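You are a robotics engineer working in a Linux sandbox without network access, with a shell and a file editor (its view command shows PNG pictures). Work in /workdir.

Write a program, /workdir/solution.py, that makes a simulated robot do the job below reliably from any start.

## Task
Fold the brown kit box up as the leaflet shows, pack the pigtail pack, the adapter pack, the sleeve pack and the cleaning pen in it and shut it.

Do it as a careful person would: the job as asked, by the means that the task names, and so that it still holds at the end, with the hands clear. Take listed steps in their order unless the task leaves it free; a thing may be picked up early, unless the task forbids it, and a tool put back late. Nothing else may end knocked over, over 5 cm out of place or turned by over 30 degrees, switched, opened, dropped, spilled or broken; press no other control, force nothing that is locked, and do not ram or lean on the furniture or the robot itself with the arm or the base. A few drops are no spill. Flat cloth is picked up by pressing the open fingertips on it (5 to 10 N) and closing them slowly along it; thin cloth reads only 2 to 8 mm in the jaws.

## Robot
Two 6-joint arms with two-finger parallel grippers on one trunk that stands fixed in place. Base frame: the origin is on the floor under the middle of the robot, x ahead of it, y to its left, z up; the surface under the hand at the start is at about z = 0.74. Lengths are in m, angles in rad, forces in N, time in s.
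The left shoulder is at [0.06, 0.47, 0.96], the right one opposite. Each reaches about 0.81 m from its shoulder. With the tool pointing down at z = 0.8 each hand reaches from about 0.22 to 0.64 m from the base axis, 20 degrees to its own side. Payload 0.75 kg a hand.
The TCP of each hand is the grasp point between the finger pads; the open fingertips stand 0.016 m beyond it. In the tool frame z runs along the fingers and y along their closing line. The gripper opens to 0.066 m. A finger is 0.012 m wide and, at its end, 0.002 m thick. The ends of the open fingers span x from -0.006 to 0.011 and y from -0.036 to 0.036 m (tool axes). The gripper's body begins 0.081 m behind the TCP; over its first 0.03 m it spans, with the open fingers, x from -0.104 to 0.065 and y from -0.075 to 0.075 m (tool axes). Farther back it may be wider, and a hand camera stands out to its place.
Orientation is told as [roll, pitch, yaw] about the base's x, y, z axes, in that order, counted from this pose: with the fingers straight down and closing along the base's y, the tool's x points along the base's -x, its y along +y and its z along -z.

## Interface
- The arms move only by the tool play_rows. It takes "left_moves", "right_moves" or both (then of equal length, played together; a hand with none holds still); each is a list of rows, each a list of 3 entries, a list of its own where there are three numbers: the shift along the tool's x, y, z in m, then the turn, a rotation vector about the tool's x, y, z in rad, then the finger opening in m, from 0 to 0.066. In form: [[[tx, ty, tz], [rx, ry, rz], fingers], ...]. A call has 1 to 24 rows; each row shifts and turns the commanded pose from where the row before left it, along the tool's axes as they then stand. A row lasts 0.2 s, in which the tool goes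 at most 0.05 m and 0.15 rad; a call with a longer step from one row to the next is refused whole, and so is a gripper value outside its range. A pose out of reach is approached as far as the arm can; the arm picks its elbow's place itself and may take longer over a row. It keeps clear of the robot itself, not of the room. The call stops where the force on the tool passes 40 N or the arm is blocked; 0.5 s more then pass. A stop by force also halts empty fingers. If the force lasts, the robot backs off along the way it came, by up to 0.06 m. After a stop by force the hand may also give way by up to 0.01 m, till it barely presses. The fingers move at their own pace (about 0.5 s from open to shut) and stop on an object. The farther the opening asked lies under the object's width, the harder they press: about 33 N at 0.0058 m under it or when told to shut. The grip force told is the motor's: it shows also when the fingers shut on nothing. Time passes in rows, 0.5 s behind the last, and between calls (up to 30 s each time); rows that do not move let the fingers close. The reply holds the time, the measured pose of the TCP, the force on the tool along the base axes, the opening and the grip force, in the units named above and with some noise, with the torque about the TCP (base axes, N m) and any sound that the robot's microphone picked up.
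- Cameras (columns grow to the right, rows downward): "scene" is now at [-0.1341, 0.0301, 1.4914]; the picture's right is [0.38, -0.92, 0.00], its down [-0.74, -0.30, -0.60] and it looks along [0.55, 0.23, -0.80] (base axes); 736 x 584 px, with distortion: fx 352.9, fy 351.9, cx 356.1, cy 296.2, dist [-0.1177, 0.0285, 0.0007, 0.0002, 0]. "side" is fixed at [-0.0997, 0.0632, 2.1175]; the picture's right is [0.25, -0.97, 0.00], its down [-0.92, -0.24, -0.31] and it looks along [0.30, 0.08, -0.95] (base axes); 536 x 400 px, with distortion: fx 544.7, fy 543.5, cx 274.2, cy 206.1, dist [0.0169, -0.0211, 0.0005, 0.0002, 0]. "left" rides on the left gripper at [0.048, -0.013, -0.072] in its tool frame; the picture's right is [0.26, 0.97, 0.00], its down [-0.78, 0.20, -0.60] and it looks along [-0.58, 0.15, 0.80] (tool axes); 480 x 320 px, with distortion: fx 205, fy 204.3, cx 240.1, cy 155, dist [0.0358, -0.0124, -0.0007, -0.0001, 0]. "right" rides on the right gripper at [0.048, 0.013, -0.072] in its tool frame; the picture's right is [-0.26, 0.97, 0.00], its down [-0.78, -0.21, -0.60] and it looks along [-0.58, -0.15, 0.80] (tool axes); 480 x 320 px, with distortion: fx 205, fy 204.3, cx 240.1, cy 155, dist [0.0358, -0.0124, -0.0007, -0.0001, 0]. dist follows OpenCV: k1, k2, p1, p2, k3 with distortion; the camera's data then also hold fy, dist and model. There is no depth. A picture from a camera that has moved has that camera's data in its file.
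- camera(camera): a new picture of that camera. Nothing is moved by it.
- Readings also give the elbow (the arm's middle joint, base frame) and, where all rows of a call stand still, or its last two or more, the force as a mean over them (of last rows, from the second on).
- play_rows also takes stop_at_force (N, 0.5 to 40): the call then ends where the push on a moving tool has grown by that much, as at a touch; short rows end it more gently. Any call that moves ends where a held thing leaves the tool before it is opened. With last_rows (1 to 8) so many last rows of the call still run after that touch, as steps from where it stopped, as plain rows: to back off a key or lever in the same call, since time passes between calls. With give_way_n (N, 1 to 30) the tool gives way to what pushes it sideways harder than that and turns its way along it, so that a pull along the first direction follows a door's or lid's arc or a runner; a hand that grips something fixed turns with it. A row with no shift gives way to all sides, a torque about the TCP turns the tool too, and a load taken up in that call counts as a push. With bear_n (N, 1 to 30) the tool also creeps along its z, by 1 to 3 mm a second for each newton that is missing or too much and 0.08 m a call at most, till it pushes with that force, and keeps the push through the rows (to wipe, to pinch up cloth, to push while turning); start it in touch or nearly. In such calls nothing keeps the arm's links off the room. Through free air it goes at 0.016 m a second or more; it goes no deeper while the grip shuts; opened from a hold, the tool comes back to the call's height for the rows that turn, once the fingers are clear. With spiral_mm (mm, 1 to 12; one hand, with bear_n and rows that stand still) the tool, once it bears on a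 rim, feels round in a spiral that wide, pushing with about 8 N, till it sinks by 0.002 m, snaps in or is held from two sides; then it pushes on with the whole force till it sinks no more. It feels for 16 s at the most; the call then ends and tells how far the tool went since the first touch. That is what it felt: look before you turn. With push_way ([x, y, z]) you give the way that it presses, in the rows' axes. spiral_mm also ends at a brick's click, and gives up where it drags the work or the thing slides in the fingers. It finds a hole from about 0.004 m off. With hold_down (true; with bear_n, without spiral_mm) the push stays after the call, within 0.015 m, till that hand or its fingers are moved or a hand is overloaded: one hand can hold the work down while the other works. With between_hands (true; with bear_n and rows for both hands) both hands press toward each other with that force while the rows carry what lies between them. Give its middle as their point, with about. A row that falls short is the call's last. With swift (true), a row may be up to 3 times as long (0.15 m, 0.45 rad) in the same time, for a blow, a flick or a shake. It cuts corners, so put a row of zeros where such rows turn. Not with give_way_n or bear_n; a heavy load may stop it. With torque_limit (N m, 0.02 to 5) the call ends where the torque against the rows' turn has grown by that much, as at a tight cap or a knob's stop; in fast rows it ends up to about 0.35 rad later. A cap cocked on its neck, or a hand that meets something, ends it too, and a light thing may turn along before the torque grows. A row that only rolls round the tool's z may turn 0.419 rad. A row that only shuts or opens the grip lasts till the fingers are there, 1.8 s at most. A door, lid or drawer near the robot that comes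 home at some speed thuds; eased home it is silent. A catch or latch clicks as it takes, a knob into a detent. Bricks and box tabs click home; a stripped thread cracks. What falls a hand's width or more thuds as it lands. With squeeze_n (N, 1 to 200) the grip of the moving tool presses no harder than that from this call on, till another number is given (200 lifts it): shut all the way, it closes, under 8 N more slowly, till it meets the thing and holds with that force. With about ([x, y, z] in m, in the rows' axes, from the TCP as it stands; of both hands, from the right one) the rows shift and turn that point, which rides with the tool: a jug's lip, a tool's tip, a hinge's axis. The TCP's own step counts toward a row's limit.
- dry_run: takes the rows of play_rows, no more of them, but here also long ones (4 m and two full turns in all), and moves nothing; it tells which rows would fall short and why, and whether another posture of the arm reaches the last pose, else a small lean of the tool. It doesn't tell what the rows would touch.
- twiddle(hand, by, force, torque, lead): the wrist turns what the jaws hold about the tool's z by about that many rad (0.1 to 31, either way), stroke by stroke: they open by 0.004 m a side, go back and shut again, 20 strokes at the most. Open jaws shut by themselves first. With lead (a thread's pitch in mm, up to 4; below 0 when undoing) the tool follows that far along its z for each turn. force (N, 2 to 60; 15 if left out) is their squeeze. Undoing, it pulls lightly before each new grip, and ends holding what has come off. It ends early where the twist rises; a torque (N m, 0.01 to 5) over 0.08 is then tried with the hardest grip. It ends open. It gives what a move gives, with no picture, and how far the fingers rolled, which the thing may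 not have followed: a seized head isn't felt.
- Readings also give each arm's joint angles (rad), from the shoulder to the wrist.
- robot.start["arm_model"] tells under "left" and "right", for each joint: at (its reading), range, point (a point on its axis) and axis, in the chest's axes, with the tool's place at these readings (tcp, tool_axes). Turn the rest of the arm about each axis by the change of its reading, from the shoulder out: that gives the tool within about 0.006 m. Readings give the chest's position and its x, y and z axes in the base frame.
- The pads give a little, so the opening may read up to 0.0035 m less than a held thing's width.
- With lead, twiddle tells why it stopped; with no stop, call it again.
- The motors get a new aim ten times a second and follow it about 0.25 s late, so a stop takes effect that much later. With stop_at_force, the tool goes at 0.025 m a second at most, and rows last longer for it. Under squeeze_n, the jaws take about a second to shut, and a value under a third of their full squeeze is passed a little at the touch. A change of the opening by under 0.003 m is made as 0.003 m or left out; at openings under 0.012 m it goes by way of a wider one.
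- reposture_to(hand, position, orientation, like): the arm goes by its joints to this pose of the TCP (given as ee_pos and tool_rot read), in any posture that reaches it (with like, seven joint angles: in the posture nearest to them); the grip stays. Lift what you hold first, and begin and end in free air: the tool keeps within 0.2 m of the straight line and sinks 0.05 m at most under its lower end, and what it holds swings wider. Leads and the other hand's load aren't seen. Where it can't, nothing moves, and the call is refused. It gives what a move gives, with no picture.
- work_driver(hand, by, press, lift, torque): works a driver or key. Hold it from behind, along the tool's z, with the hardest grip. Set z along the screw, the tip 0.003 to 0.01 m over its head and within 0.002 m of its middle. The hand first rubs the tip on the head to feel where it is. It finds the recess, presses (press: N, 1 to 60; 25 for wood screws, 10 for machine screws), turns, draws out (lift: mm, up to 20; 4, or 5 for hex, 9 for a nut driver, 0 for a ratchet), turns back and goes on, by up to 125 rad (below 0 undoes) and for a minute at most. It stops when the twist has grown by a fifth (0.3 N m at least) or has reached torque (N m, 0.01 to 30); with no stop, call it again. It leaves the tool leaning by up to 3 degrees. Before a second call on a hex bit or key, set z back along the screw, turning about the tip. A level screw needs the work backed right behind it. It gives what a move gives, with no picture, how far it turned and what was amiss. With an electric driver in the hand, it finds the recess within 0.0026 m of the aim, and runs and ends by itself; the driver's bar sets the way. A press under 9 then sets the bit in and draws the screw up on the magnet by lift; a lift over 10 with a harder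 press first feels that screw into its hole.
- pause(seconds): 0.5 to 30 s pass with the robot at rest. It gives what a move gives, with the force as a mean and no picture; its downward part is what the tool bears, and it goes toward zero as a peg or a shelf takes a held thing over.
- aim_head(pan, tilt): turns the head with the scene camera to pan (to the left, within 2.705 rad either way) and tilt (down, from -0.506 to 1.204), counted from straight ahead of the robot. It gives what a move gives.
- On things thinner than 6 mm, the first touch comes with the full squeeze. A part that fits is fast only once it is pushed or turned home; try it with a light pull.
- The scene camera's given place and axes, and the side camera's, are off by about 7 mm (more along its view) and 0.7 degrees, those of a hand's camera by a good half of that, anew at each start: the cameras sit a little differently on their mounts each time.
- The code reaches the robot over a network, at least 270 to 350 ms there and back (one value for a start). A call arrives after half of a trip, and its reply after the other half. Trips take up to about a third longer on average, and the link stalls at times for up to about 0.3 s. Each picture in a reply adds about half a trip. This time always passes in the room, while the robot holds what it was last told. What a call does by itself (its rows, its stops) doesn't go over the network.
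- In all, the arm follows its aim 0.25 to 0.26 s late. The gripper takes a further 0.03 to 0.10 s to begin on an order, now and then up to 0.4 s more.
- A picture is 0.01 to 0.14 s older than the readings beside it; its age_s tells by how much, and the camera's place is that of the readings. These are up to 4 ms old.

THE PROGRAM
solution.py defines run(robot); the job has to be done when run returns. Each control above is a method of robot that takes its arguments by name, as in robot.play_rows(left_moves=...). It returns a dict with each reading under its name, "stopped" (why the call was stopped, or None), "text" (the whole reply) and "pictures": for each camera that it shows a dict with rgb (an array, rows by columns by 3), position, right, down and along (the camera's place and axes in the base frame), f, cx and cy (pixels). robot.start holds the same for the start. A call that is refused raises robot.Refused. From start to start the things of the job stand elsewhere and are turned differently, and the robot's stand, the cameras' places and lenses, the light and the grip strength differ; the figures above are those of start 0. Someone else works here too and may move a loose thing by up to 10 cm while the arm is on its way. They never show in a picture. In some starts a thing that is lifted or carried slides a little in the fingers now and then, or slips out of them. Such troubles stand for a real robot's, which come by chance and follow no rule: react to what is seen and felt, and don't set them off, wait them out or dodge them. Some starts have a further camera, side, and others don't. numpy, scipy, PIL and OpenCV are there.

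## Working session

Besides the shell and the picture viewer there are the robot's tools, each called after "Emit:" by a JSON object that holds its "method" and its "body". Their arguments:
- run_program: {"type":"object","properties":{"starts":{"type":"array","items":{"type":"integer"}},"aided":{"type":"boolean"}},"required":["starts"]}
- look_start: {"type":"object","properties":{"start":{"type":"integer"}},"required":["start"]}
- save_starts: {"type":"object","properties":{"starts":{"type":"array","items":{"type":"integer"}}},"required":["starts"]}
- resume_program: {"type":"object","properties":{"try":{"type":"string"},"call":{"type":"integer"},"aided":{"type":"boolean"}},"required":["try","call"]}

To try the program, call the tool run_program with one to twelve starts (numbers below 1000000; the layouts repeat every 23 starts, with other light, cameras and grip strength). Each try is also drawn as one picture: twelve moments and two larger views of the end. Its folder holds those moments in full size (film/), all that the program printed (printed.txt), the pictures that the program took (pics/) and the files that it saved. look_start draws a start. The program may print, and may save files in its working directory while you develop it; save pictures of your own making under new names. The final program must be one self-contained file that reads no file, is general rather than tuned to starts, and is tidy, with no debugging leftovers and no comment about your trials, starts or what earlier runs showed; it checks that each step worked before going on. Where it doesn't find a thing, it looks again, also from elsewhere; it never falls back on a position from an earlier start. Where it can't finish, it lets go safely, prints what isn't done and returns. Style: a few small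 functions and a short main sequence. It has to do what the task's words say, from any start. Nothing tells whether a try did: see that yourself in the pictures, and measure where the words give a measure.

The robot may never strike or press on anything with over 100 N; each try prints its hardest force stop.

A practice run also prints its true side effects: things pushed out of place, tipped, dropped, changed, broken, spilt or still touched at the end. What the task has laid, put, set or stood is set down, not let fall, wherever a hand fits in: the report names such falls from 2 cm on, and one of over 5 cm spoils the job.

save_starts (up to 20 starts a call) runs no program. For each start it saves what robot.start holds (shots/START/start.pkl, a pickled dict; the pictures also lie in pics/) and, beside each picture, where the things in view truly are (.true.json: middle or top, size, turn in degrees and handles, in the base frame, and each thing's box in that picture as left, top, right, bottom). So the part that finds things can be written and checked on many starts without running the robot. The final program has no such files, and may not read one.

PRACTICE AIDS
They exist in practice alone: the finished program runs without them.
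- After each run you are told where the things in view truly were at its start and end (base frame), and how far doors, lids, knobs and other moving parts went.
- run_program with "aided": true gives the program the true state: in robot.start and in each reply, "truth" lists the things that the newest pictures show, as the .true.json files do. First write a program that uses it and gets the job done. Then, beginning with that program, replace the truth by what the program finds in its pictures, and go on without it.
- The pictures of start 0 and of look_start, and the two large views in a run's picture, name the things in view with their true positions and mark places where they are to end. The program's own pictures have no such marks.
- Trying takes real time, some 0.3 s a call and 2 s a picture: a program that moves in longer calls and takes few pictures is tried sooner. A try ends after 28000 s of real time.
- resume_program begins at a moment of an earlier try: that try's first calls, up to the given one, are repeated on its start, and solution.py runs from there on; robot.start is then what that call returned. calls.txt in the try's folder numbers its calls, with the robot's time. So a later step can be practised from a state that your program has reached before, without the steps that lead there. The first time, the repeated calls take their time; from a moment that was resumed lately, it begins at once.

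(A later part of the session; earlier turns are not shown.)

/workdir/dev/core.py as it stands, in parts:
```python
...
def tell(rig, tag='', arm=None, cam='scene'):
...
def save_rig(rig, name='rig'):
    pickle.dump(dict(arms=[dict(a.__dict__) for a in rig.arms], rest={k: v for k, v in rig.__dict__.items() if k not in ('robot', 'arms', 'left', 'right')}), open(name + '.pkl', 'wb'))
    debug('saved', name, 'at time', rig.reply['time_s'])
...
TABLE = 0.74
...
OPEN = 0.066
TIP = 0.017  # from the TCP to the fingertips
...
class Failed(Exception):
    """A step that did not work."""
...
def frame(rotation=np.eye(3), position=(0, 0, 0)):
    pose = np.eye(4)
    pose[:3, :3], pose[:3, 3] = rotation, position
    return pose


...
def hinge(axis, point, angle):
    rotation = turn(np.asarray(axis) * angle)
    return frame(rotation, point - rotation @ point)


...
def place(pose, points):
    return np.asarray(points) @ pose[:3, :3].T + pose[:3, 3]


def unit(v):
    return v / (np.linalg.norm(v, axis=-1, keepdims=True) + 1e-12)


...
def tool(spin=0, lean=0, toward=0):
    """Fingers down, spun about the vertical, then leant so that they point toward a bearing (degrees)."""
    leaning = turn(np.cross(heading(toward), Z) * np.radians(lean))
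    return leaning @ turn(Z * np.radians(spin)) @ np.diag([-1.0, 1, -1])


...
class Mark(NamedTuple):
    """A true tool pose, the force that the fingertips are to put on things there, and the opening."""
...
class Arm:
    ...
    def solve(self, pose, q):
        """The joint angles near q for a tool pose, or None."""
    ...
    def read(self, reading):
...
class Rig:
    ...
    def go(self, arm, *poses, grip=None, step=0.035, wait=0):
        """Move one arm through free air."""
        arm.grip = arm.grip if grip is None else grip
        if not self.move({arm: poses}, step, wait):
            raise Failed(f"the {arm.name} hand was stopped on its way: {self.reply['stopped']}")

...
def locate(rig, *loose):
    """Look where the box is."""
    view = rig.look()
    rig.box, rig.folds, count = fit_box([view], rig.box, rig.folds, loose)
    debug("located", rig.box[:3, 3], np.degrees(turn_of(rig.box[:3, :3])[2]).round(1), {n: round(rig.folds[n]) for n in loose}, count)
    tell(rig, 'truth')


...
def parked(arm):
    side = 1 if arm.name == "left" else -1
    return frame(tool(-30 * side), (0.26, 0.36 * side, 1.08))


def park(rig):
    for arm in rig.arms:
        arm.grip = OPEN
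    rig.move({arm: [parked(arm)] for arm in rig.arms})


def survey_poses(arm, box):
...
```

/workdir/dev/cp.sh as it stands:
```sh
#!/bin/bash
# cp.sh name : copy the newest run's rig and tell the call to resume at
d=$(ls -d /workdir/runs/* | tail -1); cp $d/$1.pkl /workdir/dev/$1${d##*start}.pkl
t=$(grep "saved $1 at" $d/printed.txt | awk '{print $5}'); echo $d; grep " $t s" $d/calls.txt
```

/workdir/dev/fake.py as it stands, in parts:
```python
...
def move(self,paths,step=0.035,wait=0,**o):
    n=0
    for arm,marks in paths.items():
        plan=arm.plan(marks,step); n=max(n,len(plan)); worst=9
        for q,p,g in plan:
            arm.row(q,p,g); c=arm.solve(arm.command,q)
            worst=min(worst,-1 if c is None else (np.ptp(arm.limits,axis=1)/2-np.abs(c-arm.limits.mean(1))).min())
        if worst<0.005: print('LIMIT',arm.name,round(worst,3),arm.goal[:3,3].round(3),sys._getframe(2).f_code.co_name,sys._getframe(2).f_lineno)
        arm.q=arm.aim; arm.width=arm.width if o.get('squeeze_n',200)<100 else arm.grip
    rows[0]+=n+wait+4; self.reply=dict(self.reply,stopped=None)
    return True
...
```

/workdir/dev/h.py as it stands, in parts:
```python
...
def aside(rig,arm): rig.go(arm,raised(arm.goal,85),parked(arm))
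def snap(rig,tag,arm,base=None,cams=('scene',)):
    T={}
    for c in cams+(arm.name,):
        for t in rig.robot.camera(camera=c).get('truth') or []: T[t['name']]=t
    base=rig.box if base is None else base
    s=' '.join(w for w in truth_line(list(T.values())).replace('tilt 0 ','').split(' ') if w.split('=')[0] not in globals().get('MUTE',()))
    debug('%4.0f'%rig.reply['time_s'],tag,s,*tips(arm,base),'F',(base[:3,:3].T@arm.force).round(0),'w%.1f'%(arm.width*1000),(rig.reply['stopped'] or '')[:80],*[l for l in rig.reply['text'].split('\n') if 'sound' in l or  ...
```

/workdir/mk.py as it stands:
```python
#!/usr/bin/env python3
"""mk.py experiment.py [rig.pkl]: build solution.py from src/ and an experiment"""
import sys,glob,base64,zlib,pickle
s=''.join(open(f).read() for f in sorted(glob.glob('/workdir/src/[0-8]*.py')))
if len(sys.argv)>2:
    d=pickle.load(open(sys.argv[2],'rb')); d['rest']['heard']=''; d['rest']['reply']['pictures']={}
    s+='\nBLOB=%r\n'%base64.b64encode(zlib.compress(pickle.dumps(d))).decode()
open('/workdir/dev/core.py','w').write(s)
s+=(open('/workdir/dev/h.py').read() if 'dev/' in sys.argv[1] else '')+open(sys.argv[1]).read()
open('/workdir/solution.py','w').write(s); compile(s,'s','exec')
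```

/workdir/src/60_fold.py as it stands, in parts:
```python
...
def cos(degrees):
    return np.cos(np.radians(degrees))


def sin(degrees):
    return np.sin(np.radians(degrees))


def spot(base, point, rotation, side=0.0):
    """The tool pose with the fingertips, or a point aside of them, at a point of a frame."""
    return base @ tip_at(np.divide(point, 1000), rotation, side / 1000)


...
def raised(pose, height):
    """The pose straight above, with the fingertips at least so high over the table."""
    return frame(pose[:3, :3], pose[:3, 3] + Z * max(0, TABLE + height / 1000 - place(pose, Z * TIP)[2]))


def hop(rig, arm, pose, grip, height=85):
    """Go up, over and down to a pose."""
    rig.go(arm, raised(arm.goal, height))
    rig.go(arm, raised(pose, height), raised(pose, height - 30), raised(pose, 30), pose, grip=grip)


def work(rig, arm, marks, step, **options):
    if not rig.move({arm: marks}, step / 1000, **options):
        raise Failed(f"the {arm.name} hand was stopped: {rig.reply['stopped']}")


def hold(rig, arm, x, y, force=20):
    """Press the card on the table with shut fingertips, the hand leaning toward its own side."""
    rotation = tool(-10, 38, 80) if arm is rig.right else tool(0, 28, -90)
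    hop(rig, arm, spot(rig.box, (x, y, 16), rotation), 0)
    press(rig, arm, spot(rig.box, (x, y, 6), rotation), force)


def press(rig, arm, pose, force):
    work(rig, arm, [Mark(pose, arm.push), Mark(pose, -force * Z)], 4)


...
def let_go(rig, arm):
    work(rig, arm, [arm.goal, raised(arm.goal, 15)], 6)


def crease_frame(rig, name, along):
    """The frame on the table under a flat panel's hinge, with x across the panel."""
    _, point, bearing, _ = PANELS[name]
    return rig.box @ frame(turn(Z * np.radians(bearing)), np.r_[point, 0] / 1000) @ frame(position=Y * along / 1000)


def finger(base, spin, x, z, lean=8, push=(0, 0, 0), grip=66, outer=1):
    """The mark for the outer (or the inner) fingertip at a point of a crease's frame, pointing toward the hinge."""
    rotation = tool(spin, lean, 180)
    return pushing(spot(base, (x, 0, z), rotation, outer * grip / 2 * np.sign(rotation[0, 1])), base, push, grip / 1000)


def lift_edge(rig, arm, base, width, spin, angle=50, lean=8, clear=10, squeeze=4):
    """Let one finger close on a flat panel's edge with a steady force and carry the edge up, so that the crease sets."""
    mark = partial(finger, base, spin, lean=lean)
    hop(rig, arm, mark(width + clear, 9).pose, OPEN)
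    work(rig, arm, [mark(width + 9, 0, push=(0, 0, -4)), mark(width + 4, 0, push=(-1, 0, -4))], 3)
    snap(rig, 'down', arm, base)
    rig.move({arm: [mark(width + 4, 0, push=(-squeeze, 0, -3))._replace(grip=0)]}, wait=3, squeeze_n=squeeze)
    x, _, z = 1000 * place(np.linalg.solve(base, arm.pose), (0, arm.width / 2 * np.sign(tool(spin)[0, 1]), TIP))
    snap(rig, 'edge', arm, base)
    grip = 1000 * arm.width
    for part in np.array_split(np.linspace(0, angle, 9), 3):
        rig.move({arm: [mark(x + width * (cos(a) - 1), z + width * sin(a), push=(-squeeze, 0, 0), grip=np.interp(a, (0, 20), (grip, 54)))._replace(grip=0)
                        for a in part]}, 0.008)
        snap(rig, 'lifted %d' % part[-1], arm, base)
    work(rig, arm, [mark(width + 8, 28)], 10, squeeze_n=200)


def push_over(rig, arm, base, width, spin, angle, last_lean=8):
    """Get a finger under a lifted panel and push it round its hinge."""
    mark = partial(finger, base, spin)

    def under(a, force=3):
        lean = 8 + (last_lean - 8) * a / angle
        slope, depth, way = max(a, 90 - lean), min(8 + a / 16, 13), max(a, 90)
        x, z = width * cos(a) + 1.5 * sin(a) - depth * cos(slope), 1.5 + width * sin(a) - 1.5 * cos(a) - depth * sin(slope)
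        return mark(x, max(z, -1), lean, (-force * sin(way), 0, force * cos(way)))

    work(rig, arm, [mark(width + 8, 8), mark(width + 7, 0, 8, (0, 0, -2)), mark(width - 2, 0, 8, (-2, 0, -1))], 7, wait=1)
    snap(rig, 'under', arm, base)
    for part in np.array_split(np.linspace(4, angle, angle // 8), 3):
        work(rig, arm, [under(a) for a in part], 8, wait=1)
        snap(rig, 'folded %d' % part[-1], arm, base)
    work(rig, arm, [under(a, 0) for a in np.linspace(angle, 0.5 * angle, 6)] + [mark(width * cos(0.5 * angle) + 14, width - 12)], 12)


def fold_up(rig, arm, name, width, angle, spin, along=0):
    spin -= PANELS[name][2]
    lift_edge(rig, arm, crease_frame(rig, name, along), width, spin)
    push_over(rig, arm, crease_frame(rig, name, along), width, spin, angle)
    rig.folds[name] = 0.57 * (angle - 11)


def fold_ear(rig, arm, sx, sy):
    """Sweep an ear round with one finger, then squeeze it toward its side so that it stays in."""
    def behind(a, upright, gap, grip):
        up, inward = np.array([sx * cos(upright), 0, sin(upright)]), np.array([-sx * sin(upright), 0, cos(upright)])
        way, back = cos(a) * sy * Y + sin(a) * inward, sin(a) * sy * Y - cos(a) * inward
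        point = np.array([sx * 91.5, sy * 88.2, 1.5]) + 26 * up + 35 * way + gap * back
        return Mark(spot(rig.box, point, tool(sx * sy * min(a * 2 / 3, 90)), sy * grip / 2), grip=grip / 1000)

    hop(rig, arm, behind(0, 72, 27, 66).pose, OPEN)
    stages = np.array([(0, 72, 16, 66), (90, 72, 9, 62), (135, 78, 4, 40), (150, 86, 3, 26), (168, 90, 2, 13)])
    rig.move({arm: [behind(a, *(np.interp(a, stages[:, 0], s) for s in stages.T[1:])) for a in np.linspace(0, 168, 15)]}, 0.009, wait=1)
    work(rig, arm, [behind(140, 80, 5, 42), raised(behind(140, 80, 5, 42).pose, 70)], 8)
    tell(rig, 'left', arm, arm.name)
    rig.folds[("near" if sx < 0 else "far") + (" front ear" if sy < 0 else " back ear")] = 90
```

```bash
cd /workdir; python3 - <<'E'
s=open('src/60_fold.py').read()
s=s.replace("""    work(rig, arm, [mark(width + 8, 28)], 10, squeeze_n=200)
""","""    arm.grip = OPEN
    rig.move({arm: [arm.goal]}, wait=1, squeeze_n=200)
    work(rig, arm, [mark(width + 8, 28)], 10)
""")
s=s.replace("def fold_ear(rig, arm, sx, sy):","def fold_ear(rig, arm, sx, sy, angle):")
a=s.index("    rig.move({arm: [behind(a, *(np"); b=s.index("    tell(rig, 'left'")
s=s[:a]+'''    sweep = [behind(a, *(np.interp(a, stages[:, 0], s) for s in stages.T[1:])) for a in np.linspace(0, angle, angle // 11)]
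    rig.move({arm: sweep}, 0.009, wait=1)
    snap(rig, 'ear', arm)
    work(rig, arm, [sweep[-3], raised(sweep[-3].pose, 70)], 8)
'''+s[b:]
s=s.replace('''" back ear")] = 90''','''" back ear")] = 0.57 * (angle - 11)''')
open('src/60_fold.py','w').write(s)
open('src/65_front.py','w').write('''

def crease_apex(rig):
    """Lift the inner wall's end and fold it well over while the other hand holds the front wall flat."""
    left, right = rig.arms
    width = 53.5
    hold(rig, left, 0, 0, 18)
    locate(rig)
    lift_edge(rig, right, crease_frame(rig, "front wall", 0) @ frame(position=X * 0.0565), width, 90, 50)
    base = crease_frame(rig, "front wall", 0) @ frame(position=X * 0.0565)
    mark = partial(finger, base, 90, grip=0)
    rig.go(right, mark(75, 30, 40))
    let_go(rig, left)
    rig.go(left, spot(rig.box, (0, -118, 16), tool(0, 42, -90)))
    press(rig, left, spot(rig.box, (0, -118, 5), tool(0, 42, -90)), 18)

    def under(a, force=2):
        lean = 40 + a / 9
        slope, depth = max(a, 120 - lean), 6 + a / 20
        x, z = width * cos(a) + 4 * sin(max(a, 70)) - depth * cos(slope), 1.5 + width * sin(a) - 1.5 * cos(a) - depth * sin(slope)
        return mark(x, max(z, 2), lean, (-force * sin(a), 0, force * cos(a)))

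    work(rig, right, [mark(width + 12, 6, 40), mark(width + 2, 4, 40)] + [under(a) for a in np.linspace(18, 135, 14)], 8, wait=1)
    snap(rig, 'creased', right, base)
    work(rig, right, [under(a, 0) for a in np.linspace(135, 70, 6)] + [mark(50, 50, 45)], 12)
    rig.go(right, raised(right.goal, 85), parked(right))
    let_go(rig, left)
    rig.folds.update({"wall top": 60, "inner wall": 9})


def roll_front(rig, right):
    """Raise the front wall with one finger and roll the inner wall down over the ears with the other."""
    base = crease_frame(rig, "front wall", 0)
    mark = partial(finger, base, 90)
    lift_edge(rig, right, base, 54, 90, 30, 30, 36)
    work(rig, right, [mark(60, 5, 35)], 10)
    snap(rig, 'outside', right, base)
    for part in ([(10, 35), (25, 35), (40, 35)], [(55, 42)], [(70, 50)], [(83, 58)]):
        work(rig, right, [mark(44 * cos(a) + 1.5 * sin(a), 1.5 + 44 * sin(a) - 1.5 * cos(a), lean, (-2 * sin(a), 0, 0)) for a, lean in part], 8, wait=1)
        snap(rig, str(part[-1]), right, base)
    for part in ([(7, 44, 56, 48), (7, 44, 38, 48)], [(7, 42, 22, 48)], [(6, 35, 12, 45)], [(5, 28, 6, 37)], [(3, 22, 2, 24)], [(1.5, 20, 0, 12)]):
        work(rig, right, [mark(x, z, lean, (0, 0, -2), grip) for x, z, lean, grip in part], 6, wait=1)
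        snap(rig, str(part[-1]), right, base)
    right.grip = 0
    rig.move({right: [right.goal]}, wait=3)
    snap(rig, 'shut', right, base)
    right.grip = 0.03
    rig.move({right: [right.goal]}, wait=3)
    snap(rig, 'open', right, base)
    rig.move({right: [raised(right.goal, 90)]}, 0.015)
''')
E
cat >> dev/h.py <<'E'
def drag_hold(rig,x,y,at=30):
    L=rig.left; rot=tool(0,35,-90)
    hop(rig,L,spot(rig.box,(0,at,16),rot),0); press(rig,L,spot(rig.box,(0,at,5),rot),18)
    d=np.array([x,y,TABLE])-rig.box[:3,3]; p=L.goal; f=18*(.3*unit(d)-Z)
    work(rig,L,[Mark(p,f),Mark(frame(position=d)@p,f),Mark(frame(position=d)@p,-16*Z)],8)
    rig.box=frame(position=d)@rig.box
E
cat > dev/e24.py <<'E'
def trial(rig,L,R):
    global MUTE
    for sy in (1,-1):
        for sx in (-1,1):
            fold_ear(rig,L,sx,sy,170 if sy>0 else 122)
    MUTE=('LBe','RBe')
    let_go(rig,R); aside(rig,R)
    save_rig(rig,'ears')
    crease_apex(rig)
    drag_hold(rig,.36,.115); locate(rig)
    save_rig(rig,'near')
    roll_front(rig,R)
    aside(rig,R); let_go(rig,L); aside(rig,L);snap(rig,'end',R)
    save_rig(rig,'rolled')
E
./mk.py dev/e24.py dev/sides7.pkl && dev/fake.py
```

```text
ok, about 161 s
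```

Emit:
{"method": "resume_program", "body": {"try": "033_start7", "call": 108, "aided": true}}

```text
start 7: the program ran to its end; ended at 428 s after 137 calls; force stops 0; side effects: none; picture: runs/052_start7/film.png
truly, at the start (base frame, m): brown kit box middle [0.398, 0.134, 0.741], turned 4.0 degrees; pigtail pack middle [0.546, -0.128, 0.75], turned 83.0 degrees; brown kit box inside top [0.398, 0.136, 0.743], turned 4.0 degrees; adapter pack middle [0.391, -0.226, 0.751], turned 18.0 degrees; sleeve pack middle [0.463, -0.126, 0.749], turned 102.0 degrees; cleaning pen middle [0.318, -0.105, 0.749], turned -67.0 degrees; brown kit box left side middle [0.28, 0.125, 0.741], turned to 0.0 degrees (shut 90.0, open 0.0); brown kit box inner wall middle [0.411, -0.043, 0.741], turned to -0.0 degrees (shut 90.0, open 0.0); brown kit box left back ear middle [0.271, 0.242, 0.741], turned to 0.0 degrees (shut 90.0, open 0.0); brown kit box back wall middle [0.389, 0.252, 0.741], turned to -0.0 degrees (shut 90.0, open 0.0); brown kit box left front ear middle [0.289, 0.008, 0.741], turned to -0.0 degrees (shut 90.0, open 0.0); brown kit box wall top middle [0.409, -0.013, 0.741], turned to -0.0 degrees (shut 90.0, open 0.0); brown kit box front wall middle [0.407, 0.016, 0.741], turned to -0.0 degrees (shut 90.0, open 0.0); brown kit box right side middle [0.515, 0.143, 0.741], turned to 0.0 degrees (shut 90.0, open 0.0); brown kit box right back ear middle [0.506, 0.261, 0.741], turned to 0.0 degrees (shut 90.0, open 0.0); brown kit box left lid wing middle [0.272, 0.36, 0.741], turned to 0.0 degrees (shut 90.0, open 0.0)
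truly, at the end (base frame, m): brown kit box middle [0.354, 0.122, 0.742], turned 3.0 degrees; pigtail pack middle [0.546, -0.128, 0.75], turned 83.0 degrees; brown kit box inside top [0.354, 0.124, 0.743], turned 3.0 degrees; adapter pack middle [0.391, -0.226, 0.751], turned 18.0 degrees; sleeve pack middle [0.463, -0.126, 0.749], turned 102.0 degrees; cleaning pen middle [0.32, -0.126, 0.749], turned -62.0 degrees; brown kit box left lid wing middle [0.236, 0.352, 0.742], turned to 0.0 degrees (shut 90.0, open 0.0); brown kit box left back ear middle [0.276, 0.205, 0.777], turned to 92.3 degrees (shut 90.0, open 0.0); brown kit box lid middle [0.344, 0.353, 0.742], turned to -0.0 degrees (shut 90.0, open 0.0); brown kit box lid flap middle [0.339, 0.461, 0.742], turned to 0.1 degrees (shut 90.0, open 0.0); brown kit box back wall middle [0.349, 0.24, 0.742], turned to 0.0 degrees (shut 90.0, open 0.0); brown kit box right back ear middle [0.425, 0.212, 0.778], turned to 92.1 degrees (shut 90.0, open 0.0); brown kit box right lid wing middle [0.451, 0.361, 0.742], turned to 0.0 degrees (shut 90.0, open 0.0); brown kit box left side middle [0.253, 0.117, 0.766], turned to 67.7 degrees (shut 90.0, open 0.0); brown kit box right side middle [0.456, 0.126, 0.766], turned to 66.5 degrees (shut 90.0, open 0.0)
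truly, parts that move: brown kit box left side turns from 90 (shut) to 0 (open) degrees: 0 at the start, 0 to 86.2 on the way, 67.7 at the end; brown kit box inner wall turns from 90 (shut) to 0 (open) degrees: -0 at the start, -0.2 to 7.2 on the way, 0.1 at the end; brown kit box left back ear turns from 90 (shut) to 0 (open) degrees: 0 at the start, 0 to 168.9 on the way, 92.3 at the end; brown kit box back wall turns from 90 (shut) to 0 (open) degrees: -0 at the start, -0.1 to 0.1 on the way, 0 at the end; brown kit box left front ear turns from 90 (shut) to 0 (open) degrees: -0 at the start, -0 to 116.1 on the way, 60.8 at the end; brown kit box wall top turns from 90 (shut) to 0 (open) degrees: -0 at the start, -0.3 to 7.7 on the way, -0.1 at the end; brown kit box front wall turns from 90 (shut) to 0 (open) degrees: -0 at the start, -0.1 to 5.1 on the way, 0 at the end; brown kit box right side turns from 90 (shut) to 0 (open) degrees: 0 at the start, 0 to 81.6 on the way, 66.5 at the end
 371 edge box [0.354, 0.122, 0.741] yaw 3.0 | LFe=61 RFe=64 Ls=68 Rs=66 [ 34.3 -11.9   7.8] [ -2.8 -13.   29.3] F [ 0.  1. -2.] w42.9 
 374 lifted 7 box [0.354, 0.122, 0.741] yaw 3.0 | LFe=61 RFe=64 Ls=68 Rs=66 [ -0.8 -12.1  31.4] [ -0.8 -12.1  31.4] F [-1.  0. -6.] w0.0 
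 376 lifted 18 box [0.354, 0.122, 0.741] yaw 3.0 | LFe=61 RFe=64 Ls=68 Rs=66 [ -5.1 -11.7  43. ] [ -5.1 -11.7  43. ] F [-1.  1. -5.] w0.0 
 378 lifted 30 box [0.354, 0.122, 0.741] yaw 3.0 | LFe=61 RFe=64 Ls=68 Rs=66 [ -9.3 -10.6  52.5] [ -9.3 -10.6  52.5] F [-0.  2. -5.] w0.0 
 384 outside box [0.354, 0.122, 0.741] yaw 3.0 | RFe=64 LFe=61 Ls=68 Rs=66 [60.5  1.3  4.7] [ 6.5  1.3 42.3] F [-1.  1.  3.] w65.8 
 387 (40, 35) box [0.354, 0.122, 0.741] yaw 3.0 | LFe=61 RFe=64 Ls=68 Rs=66 [29.6 -3.4 31.6] [-24.3  -3.9  69.3] F [ 0.  0. -5.] w65.8 
 389 (55, 42) box [0.354, 0.122, 0.741] yaw 3.0 | LFe=61 RFe=64 Ls=68 Rs=66 [22.  -3.6 38.7] [-26.9  -4.   82.8] F [-6.  7. -5.] w65.8 
 392 (70, 50) box [0.354, 0.122, 0.741] yaw 3.0 | LFe=61 RFe=64 Ls=68 Rs=66 [ 9.3 -4.2 48. ] [-32.7  -5.   98.7] F [-3.  2.  1.] w65.8 
 394 (83, 58) box [0.354, 0.122, 0.741] yaw 3.0 | LFe=61 RFe=64 Ls=68 Rs=66 [ 0.7 -6.5 46.1] [-33.9  -6.9 102. ] F [-1.  1.  3.] w65.8 
 397 (7, 44, 38, 48) box [0.354, 0.122, 0.741] yaw 3.0 | RFe=64 LFe=61 Ls=68 Rs=66 [ 8.7 -1.6 39.5] [-29.5  -1.6  68.7] F [ 6. -7.  2.] w48.1 
 399 (7, 42, 22, 48) box [0.354, 0.122, 0.741] yaw 3.0 | RFe=64 LFe=61 Ls=68 Rs=66 [ 9.4 -1.7 37.6] [-35.4  -1.8  55.2] F [ 8. -7.  2.] w48.1 
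 402 (6, 35, 12, 45) box [0.354, 0.122, 0.741] yaw 3.0 | RFe=64 LFe=61 Ls=68 Rs=66 [ 7.5 -1.1 31.3] [-36.7  -1.1  39.9] F [10. -8.  2.] w45.0 
 404 (5, 28, 6, 37) box [0.354, 0.122, 0.741] yaw 3.0 | RFe=64 LFe=61 Ls=68 Rs=66 [ 5.6 -1.2 24.4] [-31.7  -1.2  28. ] F [ 12. -10.   1.] w37.4 
 406 (3, 22, 2, 24) box [0.354, 0.122, 0.741] yaw 3.0 | RFe=64 LFe=61 Ls=68 Rs=66 [ 4.2  0.5 19. ] [-20.    0.6  19.7] F [13. -9.  2.] w24.2 
 409 (1.5, 20, 0, 12) box [0.354, 0.122, 0.741] yaw 3.0 | RFe=64 LFe=61 Ls=68 Rs=66 [ 2.1  1.5 16.8] [-10.1   1.5  16.7] F [12. -9.  2.] w12.2 
 411 shut box [0.354, 0.122, 0.741] yaw 3.0 | RFe=64 LFe=61 Ls=68 Rs=66 [-5.7  1.9 19.6] [-5.7  1.9 19.6] F [-12.   9.  -3.] w0.0 
 414 open box [0.354, 0.122, 0.741] yaw 3.0 | RFe=64 LFe=61 Ls=68 Rs=66 [ 9.   2.1 21.4] [-20.9   2.1  21.3] F [ 2. -2. -4.] w29.9 
 426 end box [0.354, 0.122, 0.742] yaw 3.0 | Ls=68 Rs=66 [-121.8 -489.9  320.4] [-135.2 -463.2  320.5] F [3. 2. 0.] w29.9 
saved rolled at time 426.5
```

```bash
cd /workdir; head -24 runs/052_start7/printed.txt | cut -c1-230; dev/cp.sh ears
```

```text
 240 ear box [0.355, 0.194, 0.742] yaw 3.0 | LBe=169 Ls=86 Rs=70 [-96.1  54.   28.2] [-84.7  54.   28.2] F [-4.  5.  2.] w11.4 
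  244 left box [0.355, 0.194, 0.742] yaw 3.0 tilt 0 | LBe=93 Ls=70 Rs=69  tip [-87.3  60.1  70.6] goal [-87.1  61.1  70. ] F [ 1. -3. -4.] w 29.9 
 256 ear box [0.355, 0.194, 0.742] yaw 3.0 | RBe=169 Rs=82 LBe=93 [96.9 55.4 27.4] [83.9 55.3 27.4] F [-5.  5.  1.] w13.0 
  259 left box [0.355, 0.194, 0.742] yaw 3.0 tilt 0 | RBe=93 Rs=70 LBe=93  tip [85.5 61.3 69.8] goal [87.1 61.1 70. ] F [ 1.  0. -4.] w 30.2 
 270 ear box [0.355, 0.194, 0.742] yaw 3.0 | LFe=116 Ls=74 LBe=93 Rs=70 RBe=92 [-67.5 -75.9  35.4] [-113.2  -68.6   35.2] F [ 4. -7. -3.] w46.3 
  274 left box [0.355, 0.194, 0.742] yaw 3.0 tilt 0 | LFe=61 Ls=68 LBe=93 Rs=70 RBe=92  tip [-93.1 -80.6  70.5] goal [-91.3 -79.4  70. ] F [ 1. -0. -5.] w 58.2 
 284 ear box [0.355, 0.194, 0.742] yaw 3.0 | RFe=122 Rs=74 LFe=61 RBe=92 Ls=68 LBe=93 [ 64.  -77.3  36.1] [109.5 -70.4  36.2] F [ 7. -8. -4.] w46.0 
  287 left box [0.355, 0.194, 0.742] yaw 3.0 tilt 0 | RFe=64 Rs=66 LFe=61 RBe=92 Ls=68 LBe=93  tip [ 88.9 -81.5  69.8] goal [ 91.3 -79.4  70. ] F [ 2. -2. -4.] w 58.8 
saved ears at time 293.8
located [0.3614 0.1926 0.74  ] 2.9 {} 255
  301 truth box [0.355, 0.194, 0.741] yaw 3.0 tilt 0 | Ls=68 Rs=66 LBe=93 RBe=92 LFe=61 RFe=64 
 310 down box [0.355, 0.194, 0.741] yaw 3.0 | Ls=68 Rs=66 RFe=64 LFe=61 [60.  -0.4 -0.7] [-5.5  0.3  7.6] F [11. -7.  8.] w66.0 
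 312 edge box [0.355, 0.194, 0.741] yaw 3.0 | Ls=68 Rs=66 LFe=61 RFe=64 [52.1 -2.1 -0.6] [-7.6 -2.3  7.6] F [ 6. -2. -1.] w60.3 
 315 lifted 12 box [0.355, 0.194, 0.741] yaw 3.0 | IW=1 WT=2 FW=3 Ls=68 Rs=66 LFe=61 RFe=64 [52.1 -2.1  7.8] [-7.2 -2.7 15.6] F [ 4.  1. -6.] w59.8 
 317 lifted 31 box [0.355, 0.194, 0.741] yaw 3.0 | IW=7 WT=8 FW=5 Ls=68 LFe=61 Rs=66 RFe=64 [48.9 -1.5 22.3] [-11.2  -1.5  30.2] F [10. -3. -2.] w60.6 
 320 lifted 50 box [0.355, 0.195, 0.741] yaw 3.0 | LFe=61 Ls=68 RFe=64 Rs=66 [ 11.  -12.5  44.3] [-32.3 -13.9  51.1] F [ 3. -2.  0.] w43.9 
 339 creased box [0.355, 0.196, 0.742] yaw 3.0 | LFe=61 RFe=64 Ls=68 Rs=66 [-29.9  -4.1  30.5] [-29.9  -4.1  30.5] F [ 6. -4.  4.] w0.0 
located [0.3612 0.1213 0.74  ] 3.0 {} 162
  359 truth box [0.354, 0.122, 0.741] yaw 3.0 tilt 0 | LBe=92 RBe=92 Ls=68 Rs=66 RFe=64 LFe=61 
saved near at time 358.9
 368 down box [0.354, 0.122, 0.741] yaw 3.0 | RFe=64 LFe=61 Ls=68 Rs=66 [61.6  6.6  2.7] [ 4.4  7.4 35.2] F [10. -6. 12.] w65.8 
 371 edge box [0.354, 0.122, 0.741] yaw 3.0 | LFe=61 RFe=64 Ls=68 Rs=66 [ 34.3 -11.9   7.8] [ -2.8 -13.   29.3] F [ 0.  1. -2.] w42.9 
 374 lifted 7 box [0.354, 0.122, 0.741] yaw 3.0 | LFe=61 RFe=64 Ls=68 Rs=66 [ -0.8 -12.1  31.4] [ -0.8 -12.1  31.4] F [-1.  0. -6.] w0.0 
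 376 lifted 18 box [0.354, 0.122, 0.741] yaw 3.0 | LFe=61 RFe=64 Ls=68 Rs=66 [ -5.1 -11.7  43. ] [ -5.1 -11.7  43. ] F [-1.  1. -5.] w0.0 
/workdir/runs/052_start7
140 293.8 s play_rows
```

```bash
cd /workdir; python3 - <<'E'
s=open('src/60_fold.py').read()
a=s.index('def lift_edge'); b=s.index('def push_over')
s=s[:a]+'''def lift_edge(rig, arm, base, width, spin, angle=50, lean=8, clear=10):
    """Let one finger close on a flat panel's edge with a steady force and carry the edge up, so that the crease sets."""
    mark = partial(finger, base, spin, lean=lean)
    for attempt in range(4):
        hop(rig, arm, mark(width + clear, 9).pose, OPEN, 60 if attempt else 85)
        work(rig, arm, [mark(width + 9, 0, push=(0, 0, -4)), mark(width + 4, 0, push=(-1, 0, -4))], 3)
        rig.move({arm: [mark(width + 4, 0, push=(-4, 0, -3))._replace(grip=0)]}, wait=3, squeeze_n=4.5)
        x, _, z = 1000 * place(np.linalg.solve(base, arm.pose), (0, arm.width / 2 * np.sign(tool(spin)[0, 1]), TIP))
        snap(rig, 'edge', arm, base)
        first = 1000 * arm.width
        arc = [mark(x + width * (cos(a) - 1), z + width * sin(a), push=(-np.interp(a, (0, 20), (4, 6)), 0, 0),
                    grip=np.interp(a, (0, 20), (first, 54)))._replace(grip=0) for a in np.linspace(0, angle, angle // 5 + 1)]
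        held = rig.move({arm: arc[:3]}, 0.006) and rig.move({arm: arc[3:]}, 0.006, wait=1, squeeze_n=8) and arm.width > 0.03
        snap(rig, 'lifted %s' % held, arm, base)
        arm.grip = OPEN
        rig.move({arm: [arm.goal]}, wait=1, squeeze_n=200)
        if held:
            return work(rig, arm, [mark(width + 8, 28)], 10)
    raise Failed("a panel's edge could not be lifted")


'''+s[b:]
open('src/60_fold.py','w').write(s)
s=open('dev/e24.py').read()
s="MUTE=('LBe','RBe')\ndef trial(rig,L,R):\n"+s[s.index("    crease_apex"):]
open('dev/e25.py','w').write(s)
E
sed -i 's/arm.width=arm.width if o.get(.squeeze_n.,200)<100 else arm.grip/arm.width=.056 if arm.grip==0 and getattr(arm,"sq",200)<100 else arm.grip/; s/        plan=arm.plan(marks,step)/        arm.sq=o.get("squeeze_n",getattr(arm,"sq",200)); plan=arm.plan(marks,step)/' dev/fake.py
./mk.py dev/e25.py dev/ears7.pkl && dev/fake.py
```

```text
ok, about 103 s
```

Emit:
{"method": "resume_program", "body": {"try": "052_start7", "call": 140, "aided": true}}

```text
start 7: the program ran to its end; ended at 419 s after 78 calls; force stops 0; side effects: kit box is still touched; picture: runs/053_start7/film.png
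truly, at the start (base frame, m): brown kit box middle [0.398, 0.134, 0.741], turned 4.0 degrees; pigtail pack middle [0.546, -0.128, 0.75], turned 83.0 degrees; brown kit box inside top [0.398, 0.136, 0.743], turned 4.0 degrees; adapter pack middle [0.391, -0.226, 0.751], turned 18.0 degrees; sleeve pack middle [0.463, -0.126, 0.749], turned 102.0 degrees; cleaning pen middle [0.318, -0.105, 0.749], turned -67.0 degrees; brown kit box left side middle [0.28, 0.125, 0.741], turned to 0.0 degrees (shut 90.0, open 0.0); brown kit box inner wall middle [0.411, -0.043, 0.741], turned to -0.0 degrees (shut 90.0, open 0.0); brown kit box left back ear middle [0.271, 0.242, 0.741], turned to 0.0 degrees (shut 90.0, open 0.0); brown kit box back wall middle [0.389, 0.252, 0.741], turned to -0.0 degrees (shut 90.0, open 0.0); brown kit box left front ear middle [0.289, 0.008, 0.741], turned to -0.0 degrees (shut 90.0, open 0.0); brown kit box wall top middle [0.409, -0.013, 0.741], turned to -0.0 degrees (shut 90.0, open 0.0); brown kit box front wall middle [0.407, 0.016, 0.741], turned to -0.0 degrees (shut 90.0, open 0.0); brown kit box right side middle [0.515, 0.143, 0.741], turned to 0.0 degrees (shut 90.0, open 0.0); brown kit box right back ear middle [0.506, 0.261, 0.741], turned to 0.0 degrees (shut 90.0, open 0.0); brown kit box left lid wing middle [0.272, 0.36, 0.741], turned to 0.0 degrees (shut 90.0, open 0.0)
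truly, at the end (base frame, m): brown kit box middle [0.353, 0.124, 0.741], turned 3.0 degrees; pigtail pack middle [0.546, -0.128, 0.75], turned 83.0 degrees; brown kit box inside top [0.353, 0.126, 0.743], turned 3.0 degrees; adapter pack middle [0.391, -0.226, 0.751], turned 18.0 degrees; sleeve pack middle [0.463, -0.126, 0.749], turned 102.0 degrees; cleaning pen middle [0.317, -0.11, 0.749], turned -67.0 degrees; brown kit box front wall middle [0.359, 0.006, 0.741], turned to -0.0 degrees (shut 90.0, open 0.0); brown kit box right front ear middle [0.436, 0.027, 0.776], turned to 64.1 degrees (shut 90.0, open 0.0); brown kit box wall top middle [0.36, -0.024, 0.742], turned to 12.8 degrees (shut 90.0, open 0.0); brown kit box left front ear middle [0.28, 0.018, 0.776], turned to 60.8 degrees (shut 90.0, open 0.0); brown kit box back wall middle [0.348, 0.242, 0.742], turned to 0.0 degrees (shut 90.0, open 0.0); brown kit box inner wall middle [0.362, -0.051, 0.754], turned to 12.1 degrees (shut 90.0, open 0.0); brown kit box left back ear middle [0.275, 0.208, 0.777], turned to 92.2 degrees (shut 90.0, open 0.0); brown kit box right back ear middle [0.424, 0.215, 0.778], turned to 92.0 degrees (shut 90.0, open 0.0); brown kit box left side middle [0.252, 0.119, 0.766], turned to 67.7 degrees (shut 90.0, open 0.0); brown kit box right side middle [0.455, 0.129, 0.766], turned to 66.5 degrees (shut 90.0, open 0.0)
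truly, parts that move: brown kit box left side turns from 90 (shut) to 0 (open) degrees: 0 at the start, 0 to 86.2 on the way, 67.7 at the end; brown kit box inner wall turns from 90 (shut) to 0 (open) degrees: -0 at the start, -0 to 31.8 on the way, 12.1 at the end; brown kit box left back ear turns from 90 (shut) to 0 (open) degrees: 0 at the start, 0 to 168.9 on the way, 92.2 at the end; brown kit box back wall turns from 90 (shut) to 0 (open) degrees: -0 at the start, -0.1 to 0.1 on the way, 0 at the end; brown kit box left front ear turns from 90 (shut) to 0 (open) degrees: -0 at the start, -0 to 116.1 on the way, 60.8 at the end; brown kit box wall top turns from 90 (shut) to 0 (open) degrees: -0 at the start, -0.1 to 39.5 on the way, 12.8 at the end; brown kit box front wall turns from 90 (shut) to 0 (open) degrees: -0 at the start, -0.1 to 2.6 on the way, -0 at the end; brown kit box right side turns from 90 (shut) to 0 (open) degrees: 0 at the start, 0 to 81.6 on the way, 66.5 at the end
located [0.3612 0.1927 0.74  ] 2.9 {} 255
  301 truth box [0.354, 0.194, 0.741] yaw 3.0 tilt 0 | Ls=68 Rs=66 LBe=93 RBe=92 LFe=61 RFe=64 
 311 edge box [0.354, 0.194, 0.741] yaw 3.0 | Ls=68 Rs=66 LFe=61 RFe=64 [52.5 -0.7 -0.7] [-8.  -1.   7.7] F [ 0.  5. -0.] w61.1 
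 318 lifted True box [0.355, 0.198, 0.741] yaw 3.0 | IW=32 WT=40 LFe=61 RFe=64 Ls=68 Rs=66 [18.   1.5 50.5] [-23.3   0.8  57.1] F [13. -4.  9.] w41.9 
 336 creased box [0.355, 0.198, 0.742] yaw 3.0 | WT=16 IW=12 LFe=61 RFe=64 Ls=68 Rs=66 [-30.3  -4.9  30.5] [-30.3  -4.9  30.5] F [ 5. -4.  3.] w0.0 
located [0.3604 0.1235 0.74  ] 3.1 {} 160
  356 truth box [0.353, 0.124, 0.741] yaw 3.0 tilt 0 | LBe=92 RBe=92 Ls=68 Rs=66 RFe=64 LFe=61 WT=16 
saved near at time 356.3
 368 edge box [0.353, 0.124, 0.741] yaw 3.0 | WT=13 IW=13 LFe=61 RFe=64 Ls=68 Rs=66 [ 35.8 -11.3   8.6] [ -2.8 -12.6  31.1] F [-0.  0. -1.] w44.7 
 372 lifted False box [0.353, 0.124, 0.741] yaw 3.0 | LFe=61 WT=13 RFe=64 Ls=68 IW=13 Rs=66 [-14.7 -18.1  56.2] [-14.7 -18.1  56.2] F [-0.  1. -5.] w0.0 
 382 edge box [0.353, 0.124, 0.741] yaw 3.0 | WT=13 IW=13 LFe=61 RFe=64 Ls=68 Rs=66 [ 33.6 -11.8  10.1] [ -2.2 -12.9  31.1] F [ 3. -3. -0.] w41.6 
 387 lifted False box [0.353, 0.124, 0.741] yaw 3.0 | LFe=61 WT=13 RFe=64 Ls=68 Rs=66 IW=13 [-16.9 -17.4  58.8] [-16.9 -17.4  58.8] F [-1.  2. -5.] w0.0 
 397 edge box [0.353, 0.124, 0.741] yaw 3.0 | WT=13 IW=13 LFe=61 RFe=64 Ls=68 Rs=66 [ 34.1 -11.7   9. ] [ -4.4 -12.8  31.6] F [-1.  2.  0.] w44.7 
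 402 lifted False box [0.353, 0.124, 0.741] yaw 3.0 | LFe=61 WT=13 RFe=64 Ls=68 Rs=66 IW=13 [-15.9 -17.8  56.5] [-15.9 -17.8  56.5] F [ 0.  1. -5.] w0.0 
 412 edge box [0.353, 0.124, 0.741] yaw 3.0 | WT=13 IW=12 LFe=61 RFe=64 Ls=68 Rs=66 [ 32.4 -12.6  10.6] [ -3.5 -13.7  31.6] F [-1.  1. -0.] w41.6 
 417 lifted False box [0.353, 0.124, 0.741] yaw 3.0 | LFe=61 WT=13 RFe=64 Ls=68 Rs=66 IW=12 [-19.1 -17.7  58.4] [-19.1 -17.7  58.4] F [-0. -0. -5.] w0.0 
FAILED a panel's edge could not be lifted
```

```bash
cd /workdir; python3 - <<'E'
s=open('src/60_fold.py').read()
a=s.index('def push_over'); b=s.index('def fold_up')
s=s[:a]+'''def push_over(rig, arm, base, width, spin, angle, leans=(8, 8), grip=66):
    """Get a finger under a lifted panel and push it round its hinge."""
    mark = partial(finger, base, spin, grip=grip)

    def under(a, force=2):
        radius, behind = width - min(3 + 0.3 * a, 11), 1.5 if grip else 3.5
        x, z = radius * cos(a) + behind * sin(a), 1.5 + radius * sin(a) - behind * cos(a)
        return mark(x, max(z, 3), np.interp(a, (0, angle), leans), (-force * sin(a), 0, force * cos(a)))

    work(rig, arm, [mark(width + 12, 5, leans[0])] + [under(a) for a in np.linspace(0, angle, angle // 9)], 8, wait=1)
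    snap(rig, 'folded', arm, base)
    work(rig, arm, [under(a, 0) for a in np.linspace(angle, 0.5 * angle, 6)] + [mark(width * cos(0.5 * angle) + 22, width - 8, leans[0])], 12)


'''+s[b:]
s=s.replace("wait=1, squeeze_n=8)","wait=1, squeeze_n=7)")
open('src/60_fold.py','w').write(s)
s=open('src/65_front.py').read()
a=s.index('def crease_apex'); b=s.index('def roll_front')
s=s[:a]+'''def crease_apex(rig):
    """Lift the inner wall's end and fold it well over while the other hand holds the front wall flat."""
    left, right = rig.arms
    beyond, steep = frame(position=X * 0.0565), tool(0, 42, -90)
    hold(rig, left, 0, 0, 18)
    locate(rig)
    lift_edge(rig, right, crease_frame(rig, "front wall", 0) @ beyond, 53.5, 90)
    rig.go(right, finger(crease_frame(rig, "front wall", 0) @ beyond, 90, 75, 30, 40, grip=0))
    rig.folds.update({"wall top": 14, "inner wall": 10})
    locate(rig)
    let_go(rig, left)
    rig.go(left, spot(rig.box, (0, -118, 16), steep))
    press(rig, left, spot(rig.box, (0, -118, 5), steep), 18)
    push_over(rig, right, crease_frame(rig, "front wall", 0) @ beyond, 53.5, 90, 135, (40, 55), 0)
    rig.go(right, raised(right.goal, 85), parked(right))
    let_go(rig, left)
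    rig.folds.update({"wall top": 60, "inner wall": 9})


'''+s[b:]
open('src/65_front.py','w').write(s)
E
./mk.py dev/e25.py dev/ears7.pkl && dev/fake.py
```

```text
ok, about 102 s
```

Emit:
{"method": "resume_program", "body": {"try": "052_start7", "call": 140, "aided": true}}

```text
start 7: the program ran to its end; ended at 420 s after 92 calls; force stops 0; side effects: none; picture: runs/054_start7/film.png
truly, at the start (base frame, m): brown kit box middle [0.398, 0.134, 0.741], turned 4.0 degrees; pigtail pack middle [0.546, -0.128, 0.75], turned 83.0 degrees; brown kit box inside top [0.398, 0.136, 0.743], turned 4.0 degrees; adapter pack middle [0.391, -0.226, 0.751], turned 18.0 degrees; sleeve pack middle [0.463, -0.126, 0.749], turned 102.0 degrees; cleaning pen middle [0.318, -0.105, 0.749], turned -67.0 degrees; brown kit box left side middle [0.28, 0.125, 0.741], turned to 0.0 degrees (shut 90.0, open 0.0); brown kit box inner wall middle [0.411, -0.043, 0.741], turned to -0.0 degrees (shut 90.0, open 0.0); brown kit box left back ear middle [0.271, 0.242, 0.741], turned to 0.0 degrees (shut 90.0, open 0.0); brown kit box back wall middle [0.389, 0.252, 0.741], turned to -0.0 degrees (shut 90.0, open 0.0); brown kit box left front ear middle [0.289, 0.008, 0.741], turned to -0.0 degrees (shut 90.0, open 0.0); brown kit box wall top middle [0.409, -0.013, 0.741], turned to -0.0 degrees (shut 90.0, open 0.0); brown kit box front wall middle [0.407, 0.016, 0.741], turned to -0.0 degrees (shut 90.0, open 0.0); brown kit box right side middle [0.515, 0.143, 0.741], turned to 0.0 degrees (shut 90.0, open 0.0); brown kit box right back ear middle [0.506, 0.261, 0.741], turned to 0.0 degrees (shut 90.0, open 0.0); brown kit box left lid wing middle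 [0.272, 0.36, 0.741], turned to 0.0 degrees (shut 90.0, open 0.0)
truly, at the end (base frame, m): brown kit box middle [0.353, 0.122, 0.742], turned 3.0 degrees; pigtail pack middle [0.546, -0.128, 0.75], turned 83.0 degrees; brown kit box inside top [0.353, 0.124, 0.743], turned 3.0 degrees; adapter pack middle [0.391, -0.226, 0.751], turned 18.0 degrees; sleeve pack middle [0.463, -0.126, 0.749], turned 102.0 degrees; cleaning pen middle [0.318, -0.105, 0.749], turned -67.0 degrees; brown kit box left lid wing middle [0.233, 0.351, 0.742], turned to 0.0 degrees (shut 90.0, open 0.0); brown kit box left back ear middle [0.276, 0.205, 0.776], turned to 92.2 degrees (shut 90.0, open 0.0); brown kit box lid middle [0.341, 0.353, 0.742], turned to -0.0 degrees (shut 90.0, open 0.0); brown kit box lid flap middle [0.336, 0.461, 0.742], turned to 0.1 degrees (shut 90.0, open 0.0); brown kit box back wall middle [0.347, 0.24, 0.742], turned to 0.0 degrees (shut 90.0, open 0.0); brown kit box right back ear middle [0.421, 0.213, 0.776], turned to 92.0 degrees (shut 90.0, open 0.0); brown kit box right lid wing middle [0.449, 0.362, 0.742], turned to 0.0 degrees (shut 90.0, open 0.0); brown kit box left side middle [0.253, 0.117, 0.767], turned to 70.4 degrees (shut 90.0, open 0.0); brown kit box right side middle [0.453, 0.127, 0.767], turned to 70.3 degrees (shut 90.0, open 0.0); brown kit box inner wall middle [0.358, 0.017, 0.813], turned to 9.2 degrees (shut 90.0, open 0.0)
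truly, parts that move: brown kit box left side turns from 90 (shut) to 0 (open) degrees: 0 at the start, 0 to 82.8 on the way, 70.4 at the end; brown kit box inner wall turns from 90 (shut) to 0 (open) degrees: -0 at the start, -0 to 23.1 on the way, 9.2 at the end; brown kit box left back ear turns from 90 (shut) to 0 (open) degrees: 0 at the start, 0 to 92.6 on the way, 92.2 at the end; brown kit box back wall turns from 90 (shut) to 0 (open) degrees: -0 at the start, -0 to 0.1 on the way, 0 at the end; brown kit box left front ear turns from 90 (shut) to 0 (open) degrees: -0 at the start, -0 to 142.3 on the way, 83.9 at the end; brown kit box wall top turns from 90 (shut) to 0 (open) degrees: -0 at the start, -0.1 to 107.3 on the way, 57.9 at the end; brown kit box front wall turns from 90 (shut) to 0 (open) degrees: -0 at the start, -0.1 to 98 on the way, 55.6 at the end; brown kit box right side turns from 90 (shut) to 0 (open) degrees: 0 at the start, 0 to 82.8 on the way, 70.3 at the end
 367 edge box [0.352, 0.122, 0.741] yaw 3.0 | IW=9 WT=58 FW=3 LFe=61 RFe=64 Rs=66 Ls=68 [51.7 -3.1  2.5] [ 1.6 -3.6 31. ] F [ 8. -3.  0.] w57.7 
 371 lifted True box [0.353, 0.122, 0.741] yaw 3.0 | IW=6 WT=44 FW=53 LFe=69 RFe=69 Rs=64 Ls=62 [33.8 -2.5 37.7] [-4.4 -3.1 59.9] F [ 8. -1. -1.] w44.2 
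 376 outside box [0.353, 0.122, 0.741] yaw 3.0 | WT=46 IW=6 FW=24 RFe=64 LFe=61 Rs=63 Ls=62 [60.6  1.7  6.1] [ 6.4  1.5 43.5] F [-1.  2.  2.] w65.8 
 379 (40, 35) box [0.353, 0.122, 0.741] yaw 3.0 | IW=6 WT=46 FW=43 RFe=64 LFe=61 Rs=63 Ls=62 [33.2 -2.  29.3] [-21.1  -2.7  66.9] F [ 0.  1. -6.] w66.0 
 381 (55, 42) box [0.353, 0.122, 0.741] yaw 3.0 | IW=6 WT=46 FW=50 RFe=67 LFe=66 Rs=63 Ls=62 [27.7 -1.5 34.1] [-21.9  -1.7  77.7] F [-4.  8. -6.] w66.0 
 384 (70, 50) box [0.353, 0.122, 0.741] yaw 3.0 | IW=6 WT=46 FW=68 RFe=78 LFe=78 Rs=63 Ls=62 [15.7 -1.4 42.6] [-27.   -1.9  92.9] F [ 0.  2. -1.] w66.0 
 386 (83, 58) box [0.353, 0.122, 0.741] yaw 3.0 | IW=6 WT=46 FW=80 RFe=90 LFe=91 Rs=63 Ls=62 [ 6.3 -1.1 44.8] [-29.1  -1.1 100.4] F [2. 1. 2.] w66.0 
 389 (7, 44, 38, 48) box [0.353, 0.122, 0.741] yaw 3.0 | WT=60 IW=10 FW=81 RFe=103 LFe=104 Rs=65 Ls=65 [ 6.6  3.5 46. ] [-31.7   3.7  76. ] F [ 7. -5.  5.] w48.6 
 392 (7, 42, 22, 48) box [0.353, 0.122, 0.741] yaw 3.0 | WT=60 IW=12 FW=89 RFe=119 LFe=120 Rs=69 Ls=68 [ 2.9  4.3 50.7] [-42.2   4.4  69.8] F [ 6. -5.  9.] w48.9 
 395 (6, 35, 12, 45) box [0.353, 0.122, 0.741] yaw 3.0 | IW=14 WT=63 FW=94 RFe=133 LFe=134 Rs=75 Ls=75 [-5.5  4.2 52.4] [-49.1   4.6  63.4] F [ 1. -2. 12.] w45.0 
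 397 (5, 28, 6, 37) box [0.353, 0.122, 0.741] yaw 3.0 | WT=63 IW=13 FW=98 RFe=139 LFe=140 Rs=78 Ls=78 [-9.3  4.4 54.3] [-46.    4.4  60.1] F [ 7. -6. 19.] w37.2 
 399 (3, 22, 2, 24) box [0.353, 0.122, 0.741] yaw 3.0 | WT=65 IW=11 FW=98 RFe=142 LFe=142 Rs=78 Ls=78 [-14.4   4.8  56.6] [-38.7   4.8  59.1] F [ 8. -7. 22.] w24.4 
 401 (1.5, 20, 0, 12) box [0.353, 0.122, 0.741] yaw 3.0 | IW=8 WT=71 FW=96 RFe=142 LFe=142 Rs=79 Ls=79 [-18.9   4.8  57.3] [-32.6   4.8  58.4] F [ 4. -5. 22.] w13.8 
 404 shut box [0.353, 0.122, 0.741] yaw 3.0 | IW=8 WT=79 FW=85 RFe=132 LFe=132 Rs=77 Ls=77 [-22.9   4.4  59.2] [-22.9   4.4  59.2] F [-10.   5.  17.] w0.0 
 407 open box [0.353, 0.122, 0.741] yaw 3.0 | IW=8 WT=80 FW=89 RFe=142 LFe=142 Rs=83 Ls=83 [-5.2  4.8 55.8] [-35.4   4.7  57.4] F [ 6. -6. 14.] w30.2 
 419 end box [0.353, 0.122, 0.742] yaw 3.0 | Ls=70 Rs=70 IW=9 [-122.5 -488.5  322.4] [-135.9 -461.8  322.3] F [3. 2. 0.] w29.9 
saved rolled at time 419.2
```

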